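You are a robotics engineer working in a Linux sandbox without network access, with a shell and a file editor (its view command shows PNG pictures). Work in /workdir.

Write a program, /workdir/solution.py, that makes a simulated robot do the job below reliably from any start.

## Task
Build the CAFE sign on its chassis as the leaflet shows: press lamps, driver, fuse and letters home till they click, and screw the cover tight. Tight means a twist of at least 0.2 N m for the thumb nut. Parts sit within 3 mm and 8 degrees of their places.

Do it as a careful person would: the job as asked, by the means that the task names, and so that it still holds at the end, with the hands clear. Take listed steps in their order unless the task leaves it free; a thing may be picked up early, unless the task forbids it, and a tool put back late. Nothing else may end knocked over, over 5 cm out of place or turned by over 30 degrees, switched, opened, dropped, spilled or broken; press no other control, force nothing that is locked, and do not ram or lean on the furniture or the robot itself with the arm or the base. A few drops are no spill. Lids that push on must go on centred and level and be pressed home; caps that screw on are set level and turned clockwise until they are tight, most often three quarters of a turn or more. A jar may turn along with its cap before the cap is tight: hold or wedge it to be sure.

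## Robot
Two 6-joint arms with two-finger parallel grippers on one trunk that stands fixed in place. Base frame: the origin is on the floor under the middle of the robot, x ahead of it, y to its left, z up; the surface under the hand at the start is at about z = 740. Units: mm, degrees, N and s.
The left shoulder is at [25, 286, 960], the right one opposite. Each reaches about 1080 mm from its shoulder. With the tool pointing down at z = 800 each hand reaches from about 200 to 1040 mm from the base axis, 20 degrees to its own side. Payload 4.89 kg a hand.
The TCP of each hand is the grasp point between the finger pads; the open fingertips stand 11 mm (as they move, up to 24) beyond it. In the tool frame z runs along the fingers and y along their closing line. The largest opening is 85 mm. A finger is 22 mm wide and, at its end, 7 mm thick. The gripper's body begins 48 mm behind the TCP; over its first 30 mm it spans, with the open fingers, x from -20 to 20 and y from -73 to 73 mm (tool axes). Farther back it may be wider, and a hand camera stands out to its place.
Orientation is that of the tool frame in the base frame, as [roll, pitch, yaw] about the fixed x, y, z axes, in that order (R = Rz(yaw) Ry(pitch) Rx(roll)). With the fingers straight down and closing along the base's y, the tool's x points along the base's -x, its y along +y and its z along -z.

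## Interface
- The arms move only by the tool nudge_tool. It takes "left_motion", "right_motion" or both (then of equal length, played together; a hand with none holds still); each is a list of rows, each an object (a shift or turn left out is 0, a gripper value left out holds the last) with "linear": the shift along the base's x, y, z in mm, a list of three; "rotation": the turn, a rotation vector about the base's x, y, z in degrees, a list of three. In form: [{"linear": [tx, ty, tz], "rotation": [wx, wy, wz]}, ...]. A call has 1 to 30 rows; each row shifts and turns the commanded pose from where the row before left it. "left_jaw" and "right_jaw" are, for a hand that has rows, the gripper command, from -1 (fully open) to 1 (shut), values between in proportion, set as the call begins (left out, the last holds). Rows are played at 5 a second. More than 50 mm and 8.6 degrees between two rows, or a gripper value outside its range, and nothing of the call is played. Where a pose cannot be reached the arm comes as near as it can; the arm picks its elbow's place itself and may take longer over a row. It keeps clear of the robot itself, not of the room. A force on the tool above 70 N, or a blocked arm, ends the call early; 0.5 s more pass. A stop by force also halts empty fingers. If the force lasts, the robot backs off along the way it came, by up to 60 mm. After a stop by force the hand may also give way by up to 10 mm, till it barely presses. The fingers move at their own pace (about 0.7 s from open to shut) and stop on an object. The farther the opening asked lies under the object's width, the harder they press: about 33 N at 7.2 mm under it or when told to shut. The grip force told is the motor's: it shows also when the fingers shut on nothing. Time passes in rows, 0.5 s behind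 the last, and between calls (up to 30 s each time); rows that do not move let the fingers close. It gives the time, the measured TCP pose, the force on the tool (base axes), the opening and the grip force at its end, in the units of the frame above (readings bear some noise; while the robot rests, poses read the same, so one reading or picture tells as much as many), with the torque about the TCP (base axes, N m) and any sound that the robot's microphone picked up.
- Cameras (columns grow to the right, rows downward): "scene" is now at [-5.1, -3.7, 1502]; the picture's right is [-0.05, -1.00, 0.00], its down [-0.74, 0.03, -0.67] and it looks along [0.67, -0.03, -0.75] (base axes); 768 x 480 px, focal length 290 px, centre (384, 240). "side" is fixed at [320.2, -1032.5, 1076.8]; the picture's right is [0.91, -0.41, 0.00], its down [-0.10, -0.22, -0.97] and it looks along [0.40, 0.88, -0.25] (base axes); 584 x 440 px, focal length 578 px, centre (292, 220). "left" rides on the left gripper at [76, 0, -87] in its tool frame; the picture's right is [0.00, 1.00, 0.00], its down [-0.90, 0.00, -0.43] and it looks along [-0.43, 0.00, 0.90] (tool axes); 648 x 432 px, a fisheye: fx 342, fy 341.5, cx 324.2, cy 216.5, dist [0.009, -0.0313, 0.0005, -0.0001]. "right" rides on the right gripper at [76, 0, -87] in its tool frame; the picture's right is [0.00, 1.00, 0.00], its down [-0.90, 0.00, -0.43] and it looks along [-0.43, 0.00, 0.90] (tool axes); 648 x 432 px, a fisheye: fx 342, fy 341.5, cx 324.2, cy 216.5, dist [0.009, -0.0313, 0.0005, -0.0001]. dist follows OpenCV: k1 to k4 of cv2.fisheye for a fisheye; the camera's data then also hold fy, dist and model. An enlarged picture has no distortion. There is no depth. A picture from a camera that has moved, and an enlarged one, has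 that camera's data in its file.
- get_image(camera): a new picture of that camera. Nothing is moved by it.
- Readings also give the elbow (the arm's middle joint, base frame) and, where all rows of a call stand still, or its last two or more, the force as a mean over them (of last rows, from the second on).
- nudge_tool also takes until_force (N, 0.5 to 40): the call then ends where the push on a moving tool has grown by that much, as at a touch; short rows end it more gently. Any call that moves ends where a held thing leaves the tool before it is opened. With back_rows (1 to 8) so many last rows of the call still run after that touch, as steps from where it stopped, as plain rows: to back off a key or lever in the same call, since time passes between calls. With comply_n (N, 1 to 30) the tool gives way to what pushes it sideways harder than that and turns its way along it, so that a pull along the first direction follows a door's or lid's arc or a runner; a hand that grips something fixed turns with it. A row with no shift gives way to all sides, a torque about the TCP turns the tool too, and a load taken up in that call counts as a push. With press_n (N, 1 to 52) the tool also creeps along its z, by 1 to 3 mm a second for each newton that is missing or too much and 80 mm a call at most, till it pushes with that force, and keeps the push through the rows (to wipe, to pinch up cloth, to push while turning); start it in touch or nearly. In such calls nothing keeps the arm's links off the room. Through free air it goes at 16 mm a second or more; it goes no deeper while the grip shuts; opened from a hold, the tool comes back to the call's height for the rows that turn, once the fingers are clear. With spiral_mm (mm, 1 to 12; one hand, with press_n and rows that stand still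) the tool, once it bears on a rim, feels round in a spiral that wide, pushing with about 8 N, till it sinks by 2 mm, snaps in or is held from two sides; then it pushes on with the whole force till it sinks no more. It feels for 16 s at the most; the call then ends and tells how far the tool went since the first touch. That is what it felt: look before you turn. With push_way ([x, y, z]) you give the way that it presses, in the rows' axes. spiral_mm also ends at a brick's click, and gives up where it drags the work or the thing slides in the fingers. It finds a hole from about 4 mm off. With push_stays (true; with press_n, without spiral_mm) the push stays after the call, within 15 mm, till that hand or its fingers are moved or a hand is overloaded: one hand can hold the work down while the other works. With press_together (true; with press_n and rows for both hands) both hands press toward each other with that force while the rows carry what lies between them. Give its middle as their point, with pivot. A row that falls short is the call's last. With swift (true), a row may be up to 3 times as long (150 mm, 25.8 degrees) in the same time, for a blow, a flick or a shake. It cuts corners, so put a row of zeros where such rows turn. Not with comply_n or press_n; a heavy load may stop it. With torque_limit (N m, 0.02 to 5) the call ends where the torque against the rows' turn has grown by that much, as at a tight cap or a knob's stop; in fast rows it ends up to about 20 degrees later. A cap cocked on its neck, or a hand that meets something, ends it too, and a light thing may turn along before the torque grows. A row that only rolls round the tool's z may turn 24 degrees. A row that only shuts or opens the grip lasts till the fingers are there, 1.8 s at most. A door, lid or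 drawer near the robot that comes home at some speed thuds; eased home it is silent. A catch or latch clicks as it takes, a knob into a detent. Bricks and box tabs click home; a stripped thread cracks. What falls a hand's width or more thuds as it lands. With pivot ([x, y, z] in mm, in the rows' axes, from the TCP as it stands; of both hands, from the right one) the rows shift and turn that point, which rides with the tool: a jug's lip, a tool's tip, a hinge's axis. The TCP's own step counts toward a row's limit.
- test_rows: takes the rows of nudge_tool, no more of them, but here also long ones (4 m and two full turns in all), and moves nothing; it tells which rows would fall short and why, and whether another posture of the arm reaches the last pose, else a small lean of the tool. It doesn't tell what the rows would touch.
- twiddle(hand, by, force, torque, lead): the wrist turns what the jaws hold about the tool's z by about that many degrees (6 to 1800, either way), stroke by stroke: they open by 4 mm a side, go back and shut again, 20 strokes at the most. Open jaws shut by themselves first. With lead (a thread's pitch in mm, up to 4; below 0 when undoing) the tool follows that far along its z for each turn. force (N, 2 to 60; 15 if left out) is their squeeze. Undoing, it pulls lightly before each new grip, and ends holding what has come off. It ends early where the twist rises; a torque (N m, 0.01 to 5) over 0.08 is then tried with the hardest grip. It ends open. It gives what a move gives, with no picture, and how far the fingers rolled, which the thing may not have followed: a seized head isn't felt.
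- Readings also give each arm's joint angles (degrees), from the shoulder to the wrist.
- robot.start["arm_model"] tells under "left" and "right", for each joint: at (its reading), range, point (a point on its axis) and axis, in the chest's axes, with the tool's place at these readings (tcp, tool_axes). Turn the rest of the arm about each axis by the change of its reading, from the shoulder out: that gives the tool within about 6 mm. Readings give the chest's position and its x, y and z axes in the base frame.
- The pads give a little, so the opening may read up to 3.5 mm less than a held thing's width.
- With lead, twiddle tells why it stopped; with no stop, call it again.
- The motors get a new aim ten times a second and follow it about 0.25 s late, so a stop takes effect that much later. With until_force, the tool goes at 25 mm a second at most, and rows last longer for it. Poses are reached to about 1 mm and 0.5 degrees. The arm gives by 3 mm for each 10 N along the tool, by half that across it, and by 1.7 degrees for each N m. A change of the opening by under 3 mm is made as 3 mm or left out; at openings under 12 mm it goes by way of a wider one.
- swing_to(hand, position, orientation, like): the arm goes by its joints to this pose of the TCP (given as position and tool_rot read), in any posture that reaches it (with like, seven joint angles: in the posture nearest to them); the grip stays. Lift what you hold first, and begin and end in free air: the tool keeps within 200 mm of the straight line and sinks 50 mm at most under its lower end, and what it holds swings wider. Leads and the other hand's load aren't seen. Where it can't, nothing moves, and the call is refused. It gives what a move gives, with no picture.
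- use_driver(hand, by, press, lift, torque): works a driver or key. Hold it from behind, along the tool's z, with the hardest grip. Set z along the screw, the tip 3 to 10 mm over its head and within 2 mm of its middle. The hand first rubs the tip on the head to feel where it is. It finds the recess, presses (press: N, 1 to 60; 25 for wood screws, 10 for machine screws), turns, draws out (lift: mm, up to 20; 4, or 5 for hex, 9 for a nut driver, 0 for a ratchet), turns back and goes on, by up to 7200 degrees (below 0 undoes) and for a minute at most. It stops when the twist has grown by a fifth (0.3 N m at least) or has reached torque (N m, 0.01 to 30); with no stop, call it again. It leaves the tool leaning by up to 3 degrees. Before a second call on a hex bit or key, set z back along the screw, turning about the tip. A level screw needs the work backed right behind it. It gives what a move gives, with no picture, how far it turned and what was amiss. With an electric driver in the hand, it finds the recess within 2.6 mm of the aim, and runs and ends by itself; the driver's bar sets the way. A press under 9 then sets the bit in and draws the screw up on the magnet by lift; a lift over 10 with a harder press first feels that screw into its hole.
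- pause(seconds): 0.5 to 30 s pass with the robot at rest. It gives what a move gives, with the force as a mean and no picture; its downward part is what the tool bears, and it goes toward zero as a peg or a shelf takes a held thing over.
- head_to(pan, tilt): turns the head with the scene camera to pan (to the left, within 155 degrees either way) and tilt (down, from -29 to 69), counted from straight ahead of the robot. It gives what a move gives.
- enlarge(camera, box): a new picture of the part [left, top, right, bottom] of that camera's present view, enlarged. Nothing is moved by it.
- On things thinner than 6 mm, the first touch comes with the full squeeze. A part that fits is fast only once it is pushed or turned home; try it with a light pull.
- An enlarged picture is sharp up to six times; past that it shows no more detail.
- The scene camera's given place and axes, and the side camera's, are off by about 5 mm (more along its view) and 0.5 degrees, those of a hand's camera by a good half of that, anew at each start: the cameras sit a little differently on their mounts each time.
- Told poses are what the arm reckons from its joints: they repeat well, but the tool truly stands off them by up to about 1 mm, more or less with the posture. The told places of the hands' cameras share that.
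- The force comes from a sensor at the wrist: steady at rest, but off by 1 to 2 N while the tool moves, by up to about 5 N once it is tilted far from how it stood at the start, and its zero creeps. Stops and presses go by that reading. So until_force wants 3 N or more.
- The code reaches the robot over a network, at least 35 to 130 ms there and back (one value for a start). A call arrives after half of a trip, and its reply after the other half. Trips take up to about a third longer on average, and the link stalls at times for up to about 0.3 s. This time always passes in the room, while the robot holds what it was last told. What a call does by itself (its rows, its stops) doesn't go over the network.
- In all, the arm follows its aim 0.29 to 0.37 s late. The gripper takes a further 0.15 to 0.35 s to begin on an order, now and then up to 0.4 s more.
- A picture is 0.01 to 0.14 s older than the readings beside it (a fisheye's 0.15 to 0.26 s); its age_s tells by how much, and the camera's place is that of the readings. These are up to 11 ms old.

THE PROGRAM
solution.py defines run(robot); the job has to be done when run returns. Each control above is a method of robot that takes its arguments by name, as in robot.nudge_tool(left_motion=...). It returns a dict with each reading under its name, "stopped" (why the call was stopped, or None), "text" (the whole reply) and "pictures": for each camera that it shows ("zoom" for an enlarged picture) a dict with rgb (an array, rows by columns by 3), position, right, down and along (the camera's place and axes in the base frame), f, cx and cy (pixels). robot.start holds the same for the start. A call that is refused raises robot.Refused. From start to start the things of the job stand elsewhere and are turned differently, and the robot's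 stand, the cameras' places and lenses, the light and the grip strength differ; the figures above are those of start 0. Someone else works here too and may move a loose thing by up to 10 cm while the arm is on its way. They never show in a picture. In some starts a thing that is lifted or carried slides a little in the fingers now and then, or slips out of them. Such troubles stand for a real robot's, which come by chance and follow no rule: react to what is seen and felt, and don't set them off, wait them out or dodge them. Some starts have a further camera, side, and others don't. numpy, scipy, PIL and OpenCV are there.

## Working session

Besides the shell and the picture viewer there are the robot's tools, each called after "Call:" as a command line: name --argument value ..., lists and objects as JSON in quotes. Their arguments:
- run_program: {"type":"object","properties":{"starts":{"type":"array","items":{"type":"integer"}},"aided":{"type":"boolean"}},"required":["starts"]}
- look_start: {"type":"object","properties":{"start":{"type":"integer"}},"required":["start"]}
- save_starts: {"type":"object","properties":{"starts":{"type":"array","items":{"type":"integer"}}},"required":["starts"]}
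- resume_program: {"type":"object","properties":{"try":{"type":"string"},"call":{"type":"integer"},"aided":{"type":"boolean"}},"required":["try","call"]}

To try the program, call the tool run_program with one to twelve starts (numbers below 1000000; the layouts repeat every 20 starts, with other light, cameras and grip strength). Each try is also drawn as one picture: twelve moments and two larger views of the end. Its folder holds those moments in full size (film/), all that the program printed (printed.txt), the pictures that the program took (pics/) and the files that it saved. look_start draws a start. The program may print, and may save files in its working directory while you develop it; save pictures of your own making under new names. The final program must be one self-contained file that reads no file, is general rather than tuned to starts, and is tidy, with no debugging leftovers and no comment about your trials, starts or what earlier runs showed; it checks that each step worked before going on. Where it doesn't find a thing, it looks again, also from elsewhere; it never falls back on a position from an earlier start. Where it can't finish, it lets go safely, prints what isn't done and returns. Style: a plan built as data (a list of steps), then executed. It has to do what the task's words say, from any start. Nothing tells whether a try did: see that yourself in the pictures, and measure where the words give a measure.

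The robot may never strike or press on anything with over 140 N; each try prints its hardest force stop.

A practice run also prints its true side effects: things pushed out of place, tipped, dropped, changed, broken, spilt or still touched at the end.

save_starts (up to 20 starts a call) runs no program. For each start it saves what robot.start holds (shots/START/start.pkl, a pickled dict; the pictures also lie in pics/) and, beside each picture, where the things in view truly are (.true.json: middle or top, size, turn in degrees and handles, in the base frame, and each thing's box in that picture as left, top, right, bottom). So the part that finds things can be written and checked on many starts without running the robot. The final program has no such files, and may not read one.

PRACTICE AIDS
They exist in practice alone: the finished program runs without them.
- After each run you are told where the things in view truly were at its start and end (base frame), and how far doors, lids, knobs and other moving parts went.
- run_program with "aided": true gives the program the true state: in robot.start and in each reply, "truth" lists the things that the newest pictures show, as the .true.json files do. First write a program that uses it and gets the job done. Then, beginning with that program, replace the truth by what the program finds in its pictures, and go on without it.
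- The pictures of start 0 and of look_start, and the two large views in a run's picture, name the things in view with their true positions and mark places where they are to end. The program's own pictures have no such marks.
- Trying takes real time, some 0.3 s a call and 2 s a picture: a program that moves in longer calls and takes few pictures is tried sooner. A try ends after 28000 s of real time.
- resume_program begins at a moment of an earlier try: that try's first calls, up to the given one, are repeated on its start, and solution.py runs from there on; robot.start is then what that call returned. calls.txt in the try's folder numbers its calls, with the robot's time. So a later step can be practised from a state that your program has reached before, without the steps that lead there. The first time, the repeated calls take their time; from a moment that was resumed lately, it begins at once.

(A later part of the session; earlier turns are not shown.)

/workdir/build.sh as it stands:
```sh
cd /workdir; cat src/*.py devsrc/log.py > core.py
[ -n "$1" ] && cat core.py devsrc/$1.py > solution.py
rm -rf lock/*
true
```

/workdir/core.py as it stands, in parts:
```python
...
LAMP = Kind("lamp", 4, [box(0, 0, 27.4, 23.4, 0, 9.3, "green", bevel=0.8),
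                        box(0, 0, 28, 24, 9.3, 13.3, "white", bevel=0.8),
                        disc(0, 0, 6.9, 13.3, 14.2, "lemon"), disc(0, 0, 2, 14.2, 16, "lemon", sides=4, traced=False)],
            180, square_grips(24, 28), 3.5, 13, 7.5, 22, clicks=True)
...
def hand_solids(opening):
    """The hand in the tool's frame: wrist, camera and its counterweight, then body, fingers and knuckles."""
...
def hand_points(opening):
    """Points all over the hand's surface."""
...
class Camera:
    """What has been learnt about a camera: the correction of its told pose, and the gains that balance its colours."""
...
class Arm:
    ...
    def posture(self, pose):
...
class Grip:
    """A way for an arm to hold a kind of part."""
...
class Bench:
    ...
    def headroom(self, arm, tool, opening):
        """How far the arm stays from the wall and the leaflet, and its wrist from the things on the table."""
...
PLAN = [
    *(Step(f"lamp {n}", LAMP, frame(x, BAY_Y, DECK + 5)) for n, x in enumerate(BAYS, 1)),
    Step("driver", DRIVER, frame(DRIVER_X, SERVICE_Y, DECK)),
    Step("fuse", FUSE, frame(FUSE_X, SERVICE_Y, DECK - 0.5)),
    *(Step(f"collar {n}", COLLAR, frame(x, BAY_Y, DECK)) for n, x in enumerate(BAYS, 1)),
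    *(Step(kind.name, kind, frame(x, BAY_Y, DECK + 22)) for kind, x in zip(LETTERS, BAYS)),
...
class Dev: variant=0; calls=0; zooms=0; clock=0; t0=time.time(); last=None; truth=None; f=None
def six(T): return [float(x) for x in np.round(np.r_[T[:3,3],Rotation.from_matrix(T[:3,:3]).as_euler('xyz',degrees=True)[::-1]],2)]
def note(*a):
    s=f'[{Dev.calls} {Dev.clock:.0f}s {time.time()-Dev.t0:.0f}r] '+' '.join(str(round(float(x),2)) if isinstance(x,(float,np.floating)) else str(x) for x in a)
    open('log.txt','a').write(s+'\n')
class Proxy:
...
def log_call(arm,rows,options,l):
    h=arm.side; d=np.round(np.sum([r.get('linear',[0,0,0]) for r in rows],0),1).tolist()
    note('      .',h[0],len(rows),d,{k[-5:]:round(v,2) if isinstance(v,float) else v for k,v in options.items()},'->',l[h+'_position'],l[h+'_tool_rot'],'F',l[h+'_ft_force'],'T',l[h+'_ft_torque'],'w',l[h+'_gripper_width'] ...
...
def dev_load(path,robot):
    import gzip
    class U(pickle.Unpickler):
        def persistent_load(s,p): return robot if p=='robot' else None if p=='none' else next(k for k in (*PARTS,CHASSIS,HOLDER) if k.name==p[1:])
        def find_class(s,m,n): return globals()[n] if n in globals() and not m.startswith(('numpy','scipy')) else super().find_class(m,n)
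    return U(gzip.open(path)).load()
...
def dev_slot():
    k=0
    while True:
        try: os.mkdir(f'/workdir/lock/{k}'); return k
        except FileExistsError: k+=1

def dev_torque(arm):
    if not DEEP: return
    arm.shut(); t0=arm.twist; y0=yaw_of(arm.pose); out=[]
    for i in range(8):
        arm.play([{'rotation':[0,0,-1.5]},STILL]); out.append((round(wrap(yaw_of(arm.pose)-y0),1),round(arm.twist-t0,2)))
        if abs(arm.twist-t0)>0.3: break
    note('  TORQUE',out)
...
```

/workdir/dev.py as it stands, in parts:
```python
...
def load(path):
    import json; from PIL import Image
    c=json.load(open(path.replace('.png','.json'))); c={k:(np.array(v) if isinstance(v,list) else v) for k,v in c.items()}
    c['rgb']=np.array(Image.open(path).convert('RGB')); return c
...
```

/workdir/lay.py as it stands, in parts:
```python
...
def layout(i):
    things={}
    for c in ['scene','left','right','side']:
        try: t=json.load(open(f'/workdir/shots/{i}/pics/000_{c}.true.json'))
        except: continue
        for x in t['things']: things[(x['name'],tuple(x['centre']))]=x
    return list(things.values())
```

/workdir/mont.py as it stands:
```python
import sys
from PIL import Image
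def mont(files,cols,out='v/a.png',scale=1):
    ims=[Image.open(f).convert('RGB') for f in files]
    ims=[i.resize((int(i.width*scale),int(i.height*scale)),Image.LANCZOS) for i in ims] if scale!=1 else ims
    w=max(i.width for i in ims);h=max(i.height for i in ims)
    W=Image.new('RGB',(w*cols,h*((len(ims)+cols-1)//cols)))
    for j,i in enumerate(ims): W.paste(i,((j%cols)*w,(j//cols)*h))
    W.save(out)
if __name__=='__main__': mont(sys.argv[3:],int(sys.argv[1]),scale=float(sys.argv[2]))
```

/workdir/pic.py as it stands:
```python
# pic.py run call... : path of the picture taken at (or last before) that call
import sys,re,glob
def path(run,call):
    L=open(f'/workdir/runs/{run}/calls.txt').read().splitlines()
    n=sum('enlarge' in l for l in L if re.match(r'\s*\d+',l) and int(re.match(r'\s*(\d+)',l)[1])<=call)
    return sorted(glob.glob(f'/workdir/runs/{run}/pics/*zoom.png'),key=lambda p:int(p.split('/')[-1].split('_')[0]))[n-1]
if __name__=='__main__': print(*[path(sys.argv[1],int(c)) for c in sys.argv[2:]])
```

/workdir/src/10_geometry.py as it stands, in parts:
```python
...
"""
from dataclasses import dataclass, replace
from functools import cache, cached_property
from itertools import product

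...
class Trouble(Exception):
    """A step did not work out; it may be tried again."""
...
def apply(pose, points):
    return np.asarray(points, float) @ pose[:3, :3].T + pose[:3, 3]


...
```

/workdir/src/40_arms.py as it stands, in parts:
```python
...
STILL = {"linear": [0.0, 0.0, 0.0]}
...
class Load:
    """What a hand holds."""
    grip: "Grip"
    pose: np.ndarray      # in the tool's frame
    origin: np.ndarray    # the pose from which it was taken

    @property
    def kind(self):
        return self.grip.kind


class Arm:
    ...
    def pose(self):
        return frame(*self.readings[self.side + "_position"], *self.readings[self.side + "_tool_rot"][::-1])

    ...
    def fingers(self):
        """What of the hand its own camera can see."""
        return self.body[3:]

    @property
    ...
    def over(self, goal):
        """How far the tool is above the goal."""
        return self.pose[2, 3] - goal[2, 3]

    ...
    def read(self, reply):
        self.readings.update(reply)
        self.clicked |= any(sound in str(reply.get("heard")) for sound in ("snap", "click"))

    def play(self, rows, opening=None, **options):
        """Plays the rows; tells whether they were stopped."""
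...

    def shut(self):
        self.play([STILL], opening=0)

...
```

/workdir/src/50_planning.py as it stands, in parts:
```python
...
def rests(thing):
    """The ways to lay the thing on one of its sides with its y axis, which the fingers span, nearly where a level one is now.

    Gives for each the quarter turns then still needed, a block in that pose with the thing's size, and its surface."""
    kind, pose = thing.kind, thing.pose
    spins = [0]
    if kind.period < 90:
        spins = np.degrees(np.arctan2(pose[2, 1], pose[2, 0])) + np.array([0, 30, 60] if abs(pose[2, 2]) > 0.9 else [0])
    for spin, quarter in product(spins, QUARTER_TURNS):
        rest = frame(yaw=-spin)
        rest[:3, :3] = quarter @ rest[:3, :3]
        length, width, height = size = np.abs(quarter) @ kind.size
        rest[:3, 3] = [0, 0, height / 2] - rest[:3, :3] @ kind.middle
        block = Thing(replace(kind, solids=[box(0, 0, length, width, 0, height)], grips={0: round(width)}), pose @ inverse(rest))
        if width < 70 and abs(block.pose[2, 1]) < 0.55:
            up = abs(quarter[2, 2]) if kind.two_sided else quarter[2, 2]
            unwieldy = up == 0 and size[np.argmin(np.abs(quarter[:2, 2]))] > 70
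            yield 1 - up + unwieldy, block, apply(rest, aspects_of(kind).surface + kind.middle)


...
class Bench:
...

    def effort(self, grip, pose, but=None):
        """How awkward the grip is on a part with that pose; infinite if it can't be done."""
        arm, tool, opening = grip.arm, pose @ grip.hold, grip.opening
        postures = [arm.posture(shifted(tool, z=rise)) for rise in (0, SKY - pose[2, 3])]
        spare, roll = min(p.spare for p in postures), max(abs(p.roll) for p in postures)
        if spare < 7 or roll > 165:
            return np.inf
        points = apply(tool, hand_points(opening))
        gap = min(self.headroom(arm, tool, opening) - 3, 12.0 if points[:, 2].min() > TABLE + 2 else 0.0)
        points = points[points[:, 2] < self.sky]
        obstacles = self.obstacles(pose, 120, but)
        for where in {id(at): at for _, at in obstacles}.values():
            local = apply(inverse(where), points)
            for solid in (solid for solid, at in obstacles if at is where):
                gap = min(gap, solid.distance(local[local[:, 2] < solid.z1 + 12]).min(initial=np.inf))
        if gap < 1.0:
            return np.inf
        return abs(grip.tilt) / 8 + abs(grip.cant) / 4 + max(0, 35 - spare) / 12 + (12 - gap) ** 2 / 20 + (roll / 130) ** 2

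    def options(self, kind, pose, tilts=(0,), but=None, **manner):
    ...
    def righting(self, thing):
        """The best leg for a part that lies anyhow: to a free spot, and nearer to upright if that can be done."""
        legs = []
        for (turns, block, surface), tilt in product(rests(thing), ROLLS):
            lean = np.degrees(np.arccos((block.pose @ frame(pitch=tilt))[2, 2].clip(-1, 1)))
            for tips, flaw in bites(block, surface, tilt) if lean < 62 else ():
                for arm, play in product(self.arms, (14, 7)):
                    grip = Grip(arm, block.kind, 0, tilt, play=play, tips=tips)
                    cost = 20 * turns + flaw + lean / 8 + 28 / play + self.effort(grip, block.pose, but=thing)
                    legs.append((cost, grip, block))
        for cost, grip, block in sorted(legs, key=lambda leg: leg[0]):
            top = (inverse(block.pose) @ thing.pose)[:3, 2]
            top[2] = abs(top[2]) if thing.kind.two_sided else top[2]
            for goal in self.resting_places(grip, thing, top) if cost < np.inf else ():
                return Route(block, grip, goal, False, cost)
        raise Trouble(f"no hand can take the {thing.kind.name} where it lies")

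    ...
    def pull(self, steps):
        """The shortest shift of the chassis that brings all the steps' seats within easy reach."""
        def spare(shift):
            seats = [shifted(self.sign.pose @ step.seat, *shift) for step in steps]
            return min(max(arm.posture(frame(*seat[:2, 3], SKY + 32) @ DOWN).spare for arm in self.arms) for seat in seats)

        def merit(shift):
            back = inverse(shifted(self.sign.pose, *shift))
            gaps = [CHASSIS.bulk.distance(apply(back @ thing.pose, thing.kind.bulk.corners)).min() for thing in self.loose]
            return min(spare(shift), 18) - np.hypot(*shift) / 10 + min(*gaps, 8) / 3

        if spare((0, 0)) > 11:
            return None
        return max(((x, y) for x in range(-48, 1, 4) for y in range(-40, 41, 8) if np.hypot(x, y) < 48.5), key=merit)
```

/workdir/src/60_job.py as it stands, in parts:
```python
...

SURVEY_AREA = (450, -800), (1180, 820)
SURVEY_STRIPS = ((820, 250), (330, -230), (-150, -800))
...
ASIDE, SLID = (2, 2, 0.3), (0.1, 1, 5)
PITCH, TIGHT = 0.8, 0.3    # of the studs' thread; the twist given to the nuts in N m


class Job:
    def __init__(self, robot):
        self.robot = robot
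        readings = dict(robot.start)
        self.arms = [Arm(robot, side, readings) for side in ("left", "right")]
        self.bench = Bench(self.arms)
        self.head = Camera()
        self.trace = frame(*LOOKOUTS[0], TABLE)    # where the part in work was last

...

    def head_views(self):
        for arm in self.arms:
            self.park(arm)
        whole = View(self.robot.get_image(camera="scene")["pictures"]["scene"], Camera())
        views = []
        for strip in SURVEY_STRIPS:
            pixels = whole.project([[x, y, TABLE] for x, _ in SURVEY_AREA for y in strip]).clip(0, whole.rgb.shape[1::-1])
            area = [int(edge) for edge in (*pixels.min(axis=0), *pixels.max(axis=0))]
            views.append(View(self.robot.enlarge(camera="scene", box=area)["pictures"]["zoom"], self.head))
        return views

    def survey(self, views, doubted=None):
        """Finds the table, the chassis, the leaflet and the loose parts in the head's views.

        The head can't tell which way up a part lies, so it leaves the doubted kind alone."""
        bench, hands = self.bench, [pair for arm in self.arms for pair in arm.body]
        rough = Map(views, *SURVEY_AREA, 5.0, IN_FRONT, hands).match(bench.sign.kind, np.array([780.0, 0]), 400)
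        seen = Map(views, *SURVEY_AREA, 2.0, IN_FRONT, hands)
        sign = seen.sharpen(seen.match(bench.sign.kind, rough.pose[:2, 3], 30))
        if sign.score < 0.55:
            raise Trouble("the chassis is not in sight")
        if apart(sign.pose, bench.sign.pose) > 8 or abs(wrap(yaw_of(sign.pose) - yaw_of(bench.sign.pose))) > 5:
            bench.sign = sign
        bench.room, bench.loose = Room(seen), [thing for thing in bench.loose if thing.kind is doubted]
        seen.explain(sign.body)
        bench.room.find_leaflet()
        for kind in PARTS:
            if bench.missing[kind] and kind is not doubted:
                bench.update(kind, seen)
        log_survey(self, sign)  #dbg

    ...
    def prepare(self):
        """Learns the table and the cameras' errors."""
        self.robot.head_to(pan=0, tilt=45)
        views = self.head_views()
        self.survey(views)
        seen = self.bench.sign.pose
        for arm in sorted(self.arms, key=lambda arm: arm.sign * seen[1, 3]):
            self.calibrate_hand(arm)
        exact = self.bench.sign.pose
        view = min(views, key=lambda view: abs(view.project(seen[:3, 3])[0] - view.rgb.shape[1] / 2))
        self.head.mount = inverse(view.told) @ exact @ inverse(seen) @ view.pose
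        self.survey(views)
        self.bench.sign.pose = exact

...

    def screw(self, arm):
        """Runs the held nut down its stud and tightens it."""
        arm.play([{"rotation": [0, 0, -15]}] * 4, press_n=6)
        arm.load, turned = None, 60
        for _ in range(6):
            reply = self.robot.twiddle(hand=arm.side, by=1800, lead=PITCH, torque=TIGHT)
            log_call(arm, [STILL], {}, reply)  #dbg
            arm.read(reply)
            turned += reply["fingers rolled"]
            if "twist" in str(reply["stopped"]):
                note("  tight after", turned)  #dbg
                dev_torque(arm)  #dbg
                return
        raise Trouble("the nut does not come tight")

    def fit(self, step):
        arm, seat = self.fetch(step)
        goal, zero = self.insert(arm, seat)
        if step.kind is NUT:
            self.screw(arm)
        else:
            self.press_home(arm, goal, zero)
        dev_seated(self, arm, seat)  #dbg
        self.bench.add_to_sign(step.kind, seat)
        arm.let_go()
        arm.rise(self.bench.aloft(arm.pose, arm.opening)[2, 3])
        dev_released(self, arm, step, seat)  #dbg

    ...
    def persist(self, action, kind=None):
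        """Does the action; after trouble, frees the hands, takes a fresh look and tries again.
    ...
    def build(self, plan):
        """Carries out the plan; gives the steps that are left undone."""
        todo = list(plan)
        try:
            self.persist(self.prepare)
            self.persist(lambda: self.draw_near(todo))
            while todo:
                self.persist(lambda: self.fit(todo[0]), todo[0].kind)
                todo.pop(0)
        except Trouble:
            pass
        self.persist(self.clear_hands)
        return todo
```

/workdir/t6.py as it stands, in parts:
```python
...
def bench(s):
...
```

```bash
cd /workdir && for c in 356 409 461; do awk -F'[][ ]' -v c=$c '$2>=c && $2<=c+5' runs/017_start411/log.txt | grep "righting\|t_jaw': 1.0\|force" | sed 's/ [0-9]*s [0-9]*r\]/]/; s/  */ /g' | cut -c1-230; done; python3 mont.py 3 0.5 $(python3 pic.py 017_start411 350 353 356)
```

```text
[356] righting right 56 14 [ 2.1 0. 12.4] [14. 25.1 25.1] [647.75, -81.56, 768.68, -175.93, 34.91, -179.36] [610.0, 16.0, 740.0, 135.0, 0.0, 0.0] 42.13
[359] . r 6 [0.2, -0.9, -25.6] {'force': 5.0} -> [647.2, -81.3, 769.4] [-179.8, 35.2, -175.8] F [0.4, 0.4, 0.7] T [-0.07, 0.07, -0.06] w 39.1 
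[360] . r 1 [0.0, 0.0, 0.0] {'t_jaw': 1.0} -> [645.3, -81.2, 773.0] [-179.9, 35.3, -175.8] F [-7.0, -0.2, 10.2] T [-0.1, 0.1, -0.08] w 0.0 
[409] righting right 15 14 [-10. 0. 10.4] [25.1 25.1 14. ] [661.02, -80.73, 773.2, -170.65, -14.97, 180.0] [610.0, 16.0, 740.0, 45.0, 0.0, 0.0] 56.48
[412] . r 6 [0.4, 0.4, -25.4] {'force': 5.0} -> [661.1, -80.3, 773.5] [180.0, -14.8, -170.6] F [0.6, 1.0, 0.4] T [-0.2, 0.06, 0.04] w 38.9 
[413] . r 1 [0.0, 0.0, 0.0] {'t_jaw': 1.0} -> [661.4, -80.1, 777.1] [179.9, -15.2, -170.5] F [-1.0, 1.0, 7.3] T [-0.16, 0.06, 0.04] w 13.2 
[461] righting right 56 14 [ 2.1 0. 12.4] [14. 25.1 25.1] [651.86, -76.74, 769.15, 177.31, 33.97, -177.19] [610.0, 16.0, 740.0, 135.0, 0.0, 0.0] 44.13
[464] . r 6 [-0.4, -1.0, -25.7] {'force': 5.0} -> [651.5, -76.6, 769.0] [-177.0, 33.9, 177.5] F [-0.1, 0.5, 1.4] T [-0.09, 0.1, -0.04] w 39.1 
[465] . r 1 [0.0, 0.0, 0.0] {'t_jaw': 1.0} -> [649.9, -76.2, 774.3] [-177.7, 34.1, 177.1] F [-5.5, 0.2, 11.5] T [-0.12, 0.08, -0.09] w 0.0 
```

View /workdir/v/a.png

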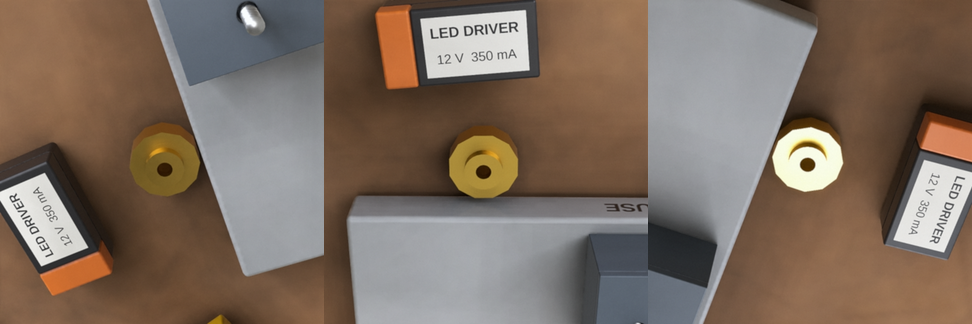

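```bash
cd /workdir && python3 - <<'E'
def edit(p,*pairs):
    s=open(p).read()
    for a,b in pairs:
        assert s.count(a)==1,(p,a,s.count(a))
        s=s.replace(a,b)
    open(p,'w').write(s)
edit('src/50_planning.py',
('np.array([0, 30, 60] if abs(pose[2, 2]) > 0.9 else [0])','np.arange(0, 90 if abs(pose[2, 2]) > 0.9 else 1, 15)'),
('''    def effort(self, grip, pose, but=None):
        """How awkward the grip is on a part with that pose; infinite if it can't be done."""
''','''    def effort(self, grip, pose, but=None, caution=0):
        """How awkward the grip is on a part with that pose; infinite if it can't be done."""
'''),
('''        points = apply(tool, hand_points(opening))
        gap = min(self.headroom''','''        points = apply(tool, np.vstack([hand_points(opening), hand_points(grip.width)]))
        gap = min(self.headroom'''),
('''        return abs(grip.tilt) / 8 + abs(grip.cant) / 4 + max(0, 35 - spare) / 12 + (12 - gap) ** 2 / 20 + (roll / 130) ** 2
''','''        strain = abs(grip.tilt) / 8 + abs(grip.cant) / 4 + max(0, 35 - spare) / 12 + (roll / 130) ** 2
        return strain + (12 - gap) ** 2 / 20 + caution / gap ** 2
'''),
('self.effort(grip, block.pose, but=thing)\n','self.effort(grip, block.pose, but=thing, caution=60)\n'),
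('''            return min(spare(shift), 18) - np.hypot(*shift) / 10 + min(*gaps, 8) / 3
''','''            length = np.hypot(*shift)
            return min(spare(shift), 18) - length / 10 - 8 * (length > 48.5) + min([*gaps, 8]) / 3
'''),
('''        return max(((x, y) for x in range(-48, 1, 4) for y in range(-40, 41, 8) if np.hypot(x, y) < 48.5), key=merit)''',
'''        return max(product(range(-120, 1, 4), range(-80, 81, 8)), key=merit)'''))
edit('src/60_job.py',
('''    def screw(self, arm):
        """Runs the held nut down its stud and tightens it."""
        arm.play([{"rotation": [0, 0, -15]}] * 4, press_n=6)
        arm.load, turned = None, 60
        for _ in range(6):
            reply = self.robot.twiddle(hand=arm.side, by=1800, lead=PITCH, torque=TIGHT)
            log_call(arm, [STILL], {}, reply)  #dbg
            arm.read(reply)
            turned += reply["fingers rolled"]
            if "twist" in str(reply["stopped"]):
                note("  tight after", turned)  #dbg
                dev_torque(arm)  #dbg
                return
        raise Trouble("the nut does not come tight")
''','''    def screw(self, arm, goal):
        """Runs the held nut down its stud and tightens it; takes it off again if it binds early or never."""
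        turns = arm.over(goal) / PITCH
        arm.play([{"rotation": [0, 0, -15]}] * 4, press_n=6)
        load, arm.load = arm.load, None
        turned, tight = arm.twiddle(turns + 8, PITCH, torque=TIGHT)
        note("  tight after", turned, tight, turns)  #dbg
        if not tight or turned < turns - 3.5:
            arm.twiddle(-turned - 2, -PITCH)
            arm.load = load if arm.opening < load.grip.width + 3.5 else None
            raise Trouble("the nut does not come tight on the cover")
        dev_torque(arm)  #dbg
'''),
('            self.screw(arm)\n','            self.screw(arm, goal)\n'),
('''        self.robot.head_to(pan=0, tilt=45)
''','''        pan, tilt = next(self.head_poses)
        self.robot.head_to(pan=pan, tilt=tilt)
'''),
('        self.head = Camera()\n','        self.head, self.head_poses = Camera(), cycle(HEAD_POSES)\n'),
('SURVEY_AREA = (','HEAD_POSES = ((0, 45), (10, 40), (-10, 50))\nSURVEY_AREA = ('),
('''        except Trouble:
            pass
        self.persist(self.clear_hands)
        return todo
''','''        except Trouble:
            pass
        with suppress(Trouble):
            self.persist(self.clear_hands)
        return todo
'''))
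edit('src/10_geometry.py',('from itertools import product','from itertools import cycle, product'),('from dataclasses import','from contextlib import suppress\nfrom dataclasses import'))
edit('src/40_arms.py',
('''    def shut(self):
''','''    def twiddle(self, turns, lead, **limit):
        """Turns a nut by up to that many turns; tells how many it made, and whether the twist rose to the limit."""
        done, stopped = 0.0, None
        while not stopped and abs(turns) - done > 0.1:
            by = float(np.sign(turns) * min(1800, 360 * (abs(turns) - done)))
            reply = self.robot.twiddle(hand=self.side, by=by, lead=lead, **limit)
            log_call(self, [STILL], {}, reply)  #dbg
            self.read(reply)
            done, stopped = done + max(abs(reply["fingers rolled"]) / 360, 0.1), reply["stopped"]
        return done, "twist" in str(stopped)

    def shut(self):
'''))
E
sh build.sh; cat t17.py; cat lay.py | head -30
```

```text
# can a randomly moved part still be taken?
from t6 import *
import collections
rng=np.random.default_rng(0); bad=collections.Counter(); n=collections.Counter(); L=[]
for s in map(int,sys.argv[1:]):
    b=bench(s); order={k:i for i,k in enumerate([LAMP,DRIVER,FUSE,COLLAR,*LETTERS,COVER])}; allt=list(b.loose)
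    for t in allt:
        b.loose=[o for o in allt if order[o.kind]>=order[t.kind]]; p0=t.pose
        for i in range(3):
            for j in range(50):
                a=rng.uniform(0,2*np.pi); r=rng.uniform(60,100); p=frame(p0[0,3]+r*np.cos(a),p0[1,3]+r*np.sin(a),TABLE,yaw_of(p0)+rng.uniform(-30,30))
                c=apply(p,t.kind.bulk.corners); c[:,2]=TABLE+3
                cell=b.room.survey.cells(c).astype(int).clip(0,np.array(b.room.inland.shape[::-1])-1)
                if b.room.inland[cell[:,1],cell[:,0]].min()<5: continue
                if min([s_.distance(apply(inverse(at),np.vstack([c,c.mean(0)]))).min() for s_,at in b.obstacles(p,150,but=t)]+[99])>8: break
            else: continue
            t.pose=p; n[t.kind.name[:6]]+=1
            if not b.picks(t): bad[t.kind.name[:6]]+=1; L.append((s,t.kind.name,six(p)[:4]))
        t.pose=p0
print(n,bad); print(*L,sep='\n')
import json,numpy as np,pickle
def layout(i):
    things={}
    for c in ['scene','left','right','side']:
        try: t=json.load(open(f'/workdir/shots/{i}/pics/000_{c}.true.json'))
        except: continue
        for x in t['things']: things[(x['name'],tuple(x['centre']))]=x
    return list(things.values())
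```

```bash
cd /workdir && python3 - <<'E'
def edit(p,*pairs):
    s=open(p).read()
    for a,b in pairs:
        assert s.count(a)==1,(p,a,s.count(a))
        s=s.replace(a,b)
    open(p,'w').write(s)
edit('src/60_job.py',
('    def screw(self, arm, goal):','    def screw(self, arm):'),('self.screw(arm, goal)','self.screw(arm)'),
('        turns = arm.over(goal) / PITCH\n',''),
('arm.twiddle(turns + 8, PITCH, torque=TIGHT)','arm.twiddle(MOST_TURNS, PITCH, torque=TIGHT)'),('turned, tight, turns)','turned, tight)'),
('turned < turns - 3.5:','turned < LEAST_TURNS:'),
("PITCH, TIGHT = 0.8, 0.3    # of the studs' thread; the twist given to the nuts in N m\n","PITCH, TIGHT = 0.8, 0.3    # of the studs' thread; the twist given to the nuts in N m\nLEAST_TURNS, MOST_TURNS = 3, 16\n"))
edit('src/40_arms.py',('abs(reply["fingers rolled"])','abs(reply.get("fingers rolled", 0))'))
E
sh build.sh; cat t6.py
```

```text
# offline planner check on all layouts (scene start pictures give the room)
from core import *
import pickle,sys,time
from lay import layout
KIND={'driver cover':COVER,'letter collar':COLLAR,'lamp module':LAMP,'lamp driver':DRIVER,'fuse cartridge':FUSE}
ground=np.array([[x,y,740.] for x in range(600,900,12) for y in range(-500,500,12)])
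def bench(s):
    st=pickle.load(open(f'shots/{s}/start.pkl','rb')); arms=[Arm(None,h,st) for h in ('left','right')]; b=Bench(arms)
    L=layout(s); k=0
    for t in L:
        p=frame(*t['centre'][:2],TABLE,t['yaw'])
        if 'chassis' in t['name']: b.sign.pose=p
        elif t['name']=='letter face': b.loose.append(Thing(LETTERS[k],p)); k+=1
        else: b.loose.append(Thing(KIND[t['name']],p))
    m=Map([View(st['pictures']['scene'])],(450,-780),(1200,800),2.0,ground); b.room=Room(m); m.explain(b.sign.body,15); b.room.find_leaflet()
    return b
if __name__=='__main__':
  for s in map(int,sys.argv[1:]):
    b=bench(s); t=time.time(); out=[]
    if s in (6,9): b.sign.pose=shifted(b.sign.pose,x=-42 if s==6 else -25)
    for step in PLAN:
        if step.kind is NUT: out.append('nut:'+str(len(b.options(NUT,b.sign.pose@step.seat,play=8)))); continue
        o=step.name[-6:].replace(' ','')+':'
        try:
            for i in range(4):
                r=b.route(step.kind,step.seat); o+=f'{r.grip.arm.side[0]}{r.grip.tilt or ""}({r.cost:.0f})'
                if r.seats: b.loose.remove(r.thing); break
                r.thing.pose=r.goal
        except Trouble as e: o+='!!'+str(e)
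        b.add_to_sign(step.kind,step.seat); out.append(o)
    print(s,round(time.time()-t),'wall',b.room.wall,[np.round(p[:2,3]).tolist() for _,p in b.room.leaflet],' '.join(out))
```

```bash
cd /workdir && sed -i "s/View(st\['pictures'\]\['scene'\])/View(st['pictures']['scene'],Camera())/; s/m.explain(b.sign.body,15)/m.explain(b.sign.body); m.open\&=~m.widened(m.painted(b.sign.body),15)/; s/if s in (6,9): b.sign.pose=.*/sh=b.pull(PLAN); out.append(str(sh)); b.sign.pose=shifted(b.sign.pose,*(sh or (0,0)))/" t6.py && python3 -c "
from lay import layout
for s in range(20):
    t=[t for t in layout(s) if 'chassis' in t['name']][0]; print(s,t['centre'][:2],t['yaw'],end='; ')
"; echo; (python3 t6.py 0 1 2 3 4 5 6 7 8 9 > /tmp/a.txt & python3 t6.py 10 11 12 13 14 15 16 17 18 19 > /tmp/b.txt; wait); cat /tmp/a.txt /tmp/b.txt | sed 's/wall.*\]\]//; s/[a-zA-Z0-9]*:\([lr]([0-4])\) /./g; s/llar/c/g; s/tter//g' | cut -c1-260
```

```text
0 [744.0, -122.0] -92.0; 1 [824.0, -50.0] 116.0; 2 [788.0, -105.0] -90.0; 3 [816.0, 1.0] -84.0; 4 [777.0, 89.0] -81.0; 5 [745.0, 0.0] -90.0; 6 [880.0, 15.0] -82.0; 7 [782.0, 71.0] -52.0; 8 [748.0, -66.0] -91.0; 9 [881.0, 128.0] 77.0; 10 [745.0, 100.0] -90.0; 11 [747.0, 23.0] -91.0; 12 [763.0, -28.0] -89.0; 13 [706.0, 79.0] -72.0; 14 [795.0, 50.0] -90.0; 15 [800.0, -51.0] -84.0; 16 [741.0, -1.0] -91.0; 17 [738.0, -35.0] -98.0; 18 [768.0, -148.0] 84.0; 19 [719.0, -122.0] -100.0; 
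0 6  None ...lamp4:l(5)r(3) .fuse:r(5) ..c3:l(3)r(1) c4:l(3)r(1) C:r(5) A:r(5) F:r(5) E:r(5) .nut:22 nut:22
1 12  None ...lamp4:l(5)l(3) driver:r(5) fuse:r(6) c1:l(3)r(1) c2:l(3)r(1) ..C:r(5) A:r(5) F:r(5) E:r(5) cover:l(6)r(4) nut:11 nut:22
2 13  None .....fuse:l(5) ..c3:l-10(6)r(1) c4:l-28(10)r(1) C:r-10(9)l(5) A:r(7) F:r(5) E:r(5) .nut:22 nut:22
3 9  None ...lamp4:l(5)r(3) .fuse:r(5) ..c3:l(3)r(1) c4:l-20(8)r(1) C:r(7)l(5) A:l(5) F:r(5) E:r(5) .nut:22 nut:22
4 8  None .....fuse:l(5) ....C:r(7)l(5) A:l(6) F:r(6) E:l(5) .nut:22 nut:22
5 15  None ...lamp4:r(5) .fuse:l(5) ....C:r(6) A:r(5) F:r(5) E:r-20(12)r(5) .nut:22 nut:22
6 13  (-40, -24) ..lamp3:r(10) lamp4:l(9)r(3) .fuse:r-10(10)l(5) ...c4:l(3)r(1) C:r(7)l(5) A:l(7) F:r(7) E:r-20(12)r(5) .nut:22 nut:22
7 10  (-8, 16) ...lamp4:r(6)l(4) .fuse:r(5) ....C:l(5) A:r(7) F:l(5) E:r(8)l(6) .nut:22 nut:22
8 12  None ...lamp4:!!no hand can take the lamp .fuse:r(5) ...c4:l-10(5)r(1) C:r(5) A:l(5) F:r(5) E:r(5) .nut:22 nut:22
9 8  (-20, 8) ....driver:l(5) fuse:r(8)l(6) ...c4:l-20(8)l(1) C:r(5) A:l(5) F:l(5) E:l(5) .nut:11 nut:11
10 10  None .....fuse:r(5) ....C:l(5) A:r(9) F:r(5) E:l-10(10)l(5) .nut:22 nut:22
11 9  None .....fuse:r(5) ....C:r(7) A:l(5) F:r(5) E:r(7)l(5) .nut:22 nut:22
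12 15  None ...lamp4:l-10(8)r(3) .fuse:r(5) ...c4:l-10(5)r(1) C:r(6) A:r(5) F:r(5) E:r(5) .nut:22 nut:22
13 13  None .....fuse:r(5) ....C:r(6) A:r(5) F:l(5) E:r(5) .nut:22 nut:22
14 13  None ...lamp4:l-20(11)r(3) .fuse:r(5) ....C:r-20(12)l(5) A:l(6) F:r(5) E:r-20(12)r(5) .nut:22 nut:22
15 9  None .....fuse:r(5) ..c3:l(3)r(1) c4:l(3)r(1) C:r(7)l(5) A:r(5) F:r(5) E:r(5) .nut:22 nut:22
16 9  None ..lamp3:l(5)r(3) ..fuse:l(5) ....C:r(5) A:r(5) F:r(5) E:r(5) .nut:22 nut:22
17 6  None .....fuse:r(5) ...c4:l-10(6)r(1) C:r(5) A:r(5) F:r(5) E:r(5) .nut:22 nut:22
18 8  None ..lamp3:r(6)l(3) lamp4:r-20(10)r(3) .fuse:r(5) ....C:r(7) A:r(8) F:l(5) E:r(6) .nut:11 nut:11
19 11  None .....fuse:l(5) ...c4:l(3)r(1) C:r(5) A:r(5) F:r(5) E:r(5) .nut:22 nut:22
```

```bash
cd /workdir && cat > t29.py <<'E'
from t6 import *
b=bench(8); print(b.room.wall,[six(p) for _,p in b.room.leaflet],[s.outline for s,_ in b.room.leaflet])
t=[t for t in b.loose if t.kind is LAMP and t.pose[0,3]>850][0]
for g in [Grip(b.arms[1],LAMP,turn,tilt) for turn in LAMP.grips for tilt in (0,-10,10,-20,20)]:
    tool=t.pose@g.hold; P=g.arm.posture(tool); print(g.turn,g.tilt,round(P.spare),round(P.roll),round(b.headroom(g.arm,tool,g.opening)),round(b.effort(g,t.pose,t),1))
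E
python3 t29.py; grep -m2 "survey" runs/014_start208/log.txt | cut -c1-150; grep "lamp . route" runs/014_start208/log.txt | cut -c1-150
```

```text
572.0 [[906.5, -34.0, 740.0, -8.8, 22.0, 0.0]] [array([[  80.,  147.],
       [   0.,  147.],
       [   0., -147.],
       [  80., -147.]])]
0 0 57 17 -15 inf
0 -10 102 18 -13 inf
0 10 9 16 -23 inf
0 -20 143 18 -12 inf
0 20 -40 15 -39 inf
180 0 57 -163 -40 inf
180 -10 9 -164 -40 inf
180 10 102 -162 -25 inf
180 -20 -40 -165 -40 inf
180 20 143 -162 -12 inf
90 0 57 107 -31 inf
90 -10 49 110 -38 inf
90 10 63 104 -23 inf
90 -20 38 114 -40 inf
90 20 66 102 -17 inf
270 0 57 -73 -31 inf
270 -10 63 -76 -23 inf
270 10 49 -70 -38 inf
270 -20 66 -78 -17 inf
270 20 38 -66 -40 inf
[7 6s 14r] survey [752.21, -70.68, 740.0, -91.65, 0.0, 0.0] 0.9 wall 560.0 [[927.65, -113.0, 740.0, -1.19, 22.0, -0.0]] [('cover', 597, 219, 51, 0.86)
[26 39s 53r] survey [748.33, -65.25, 740.0, -91.17, 0.0, 0.0] 0.89 wall 568.0 [[927.12, 32.0, 740.0, -1.23, 22.0, -0.0]] [('cover', 590, 223, 52, 0.85
[26 39s 53r] lamp 1 route right 0 0 [883.98, -139.18, 740.0, 27.95, 0.0, 0.0] True [-108.0, 30.9, 27.0, 180.0, 0.0, 0.0] 2.7
[45 68s 88r] lamp 2 route left 0 0 [582.01, 3.97, 740.0, -1.93, 0.0, 0.0] True [-36.0, 30.9, 27.0, 0.0, 0.0, 0.0] 2.7
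[65 101s 128r] lamp 3 route right 180 0 [664.05, -303.0, 740.0, 128.09, 0.0, 0.0] True [36.0, 30.9, 27.0, 0.0, 0.0, 0.0] 2.9
[85 133s 168r] lamp 4 route right 0 0 [565.64, -71.05, 740.0, 83.5, 0.0, 0.0] True [108.0, 30.9, 27.0, 180.0, 0.0, 0.0] 3.0
```

```bash
cd /workdir && for r in runs/01[3-7]_start*; do echo -n "${r#runs/}: "; grep -h "survey" $r/log.txt | sed 's/.*wall \([0-9]*\)\.0 \[\[*\([-0-9]*\)[.0-9]*, \([-0-9]*\)[.0-9]*, 740.0, \([-0-9.]*\).*/\1 \2,\3/' | cut -c1-20| uniq | head -8 | paste -sd'|'; done; python3 - <<'E'
from dv import *
for r in sorted(glob.glob('runs/014_start*')+glob.glob('runs/013_start*')):
    S=glob.glob(r+'/state_*.gz')
    if S:
        b=dev_load(sorted(S,key=len)[0],None).bench; print(r[-3:],[round(np.ptp(s.outline[:,1])) for s,_ in b.room.leaflet],end=' ')
E
```

```text
013_start101: 626 1031,-72|624 1028,60|624 1031,-74
013_start102: 576 1000,-64|570 1013,29|570 1011,-69|568 1011,-69|570 1011,-69|568 1011,-69
013_start103: 668 975,-104|674 975,-164|674 970,-98|674 970,-97|674 971,-98
013_start105: 672 949,24|662 969,130|662 962,8|662 962,9|662 962,8
014_start204: 768 930,-30|766 937,-68|766 932,-30
014_start206: 756 1061,129|738 1037,225|738 1041,114|738 1041,113
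014_start207: 708 971,52|[26 39s 51r] survey |716 968,60
014_start208: 560 927,-113|568 927,32|568 926,-106
014_start209: 776 1030,179|770 1022,62|770 1022,172
014_start210: 780 990,77|782 986,-18|782 981,79
014_start211: 670 959,-42|678 945,-116|678 957,-32
014_start212: 634 984,-123|636 959,-195|636 962,-122
015_start304: 764 930,-27|762 935,-68
015_start307: 704 959,55|710 966,-37
015_start311: 652 949,-44|660 945,-124
015_start312: 622 967,-122|620 959,-198
016_start401: 610 991,-72|610 1020,59|610 1023,-71|610 1022,-72|610 1023,-71|610 1022,-72|610 1035,-118|608 1035,-123
016_start402: 578 1023,-73|574 1024,21|574 1019,-76|574 1019,-77|574 1019,-76|574 1019,-77|574 1019,-76|574 1019,-77
016_start403: 662 966,-107|668 972,-161|668 969,-102|668 969,-103|668 969,-102|668 969,-103|668 969,-102|668 970,-102
016_start405: 674 977,16|672 971,139|672 967,15
017_start407: 706 951,52|712 966,-36|712 968,57|712 967,59
017_start408: 574 922,-98|568 926,37|568 920,-120|568 922,-104|568 920,-120
017_start410: 772 980,75|772 982,-23|772 979,74
017_start411: 670 954,-33|668 944,-120|668 957,-34|668 957,-35|668 957,-34
101 [162] 102 [228] 103 [302] 105 [182] 204 [430] 206 [216] 207 [236] 208 [158] 209 [210] 210 [242] 211 [266] 212 [292] 
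```

```bash
cd /workdir && python3 - <<'E'
def edit(p,*pairs):
    s=open(p).read()
    for a,b in pairs:
        assert s.count(a)==1,(p,a,s.count(a))
        s=s.replace(a,b)
    open(p,'w').write(s)
edit('src/60_job.py',
("bench, hands = self.bench, [pair for arm in self.arms for pair in arm.body]","bench, hands = self.bench, [(solid, arm.rest) for arm in self.arms for solid in hand_solids(85)]"),
('''    def head_views(self):
''','''    def head_views(self):
        """Pictures of the whole table, taken with both arms at rest."""
'''))
edit('src/40_arms.py',
('''    @property
    def body(self):
        return [(solid, self.pose) for solid in hand_solids(round(self.opening))]

''',''),
('        return self.body[3:]\n','        return [(solid, self.pose) for solid in hand_solids(round(self.opening))[3:]]\n'))
E
grep -n "\.body" src/*.py | grep -i "arm\.body"; cat > devsrc/undo.py <<'E'
DEEP=False
def run(robot):
    global LEAST_TURNS
    k=dev_slot()
    job=Job(Proxy(robot)); plan=PLAN
    if k==0:
        plan=PLAN[14:16]; LEAST_TURNS=10; put=job.put_away
        def put_away(arm):
            global LEAST_TURNS
            LEAST_TURNS=3; put(arm)
        job.put_away=put_away; Dev.save=False
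    try:
        left=job.build(plan); print('left',[s.name for s in left])
    except Exception: note(traceback.format_exc()); print(traceback.format_exc()[-500:])
    print(Dev.clock,round(time.time()-Dev.t0))
E
sh build.sh undo
```

```text
(no output)
```

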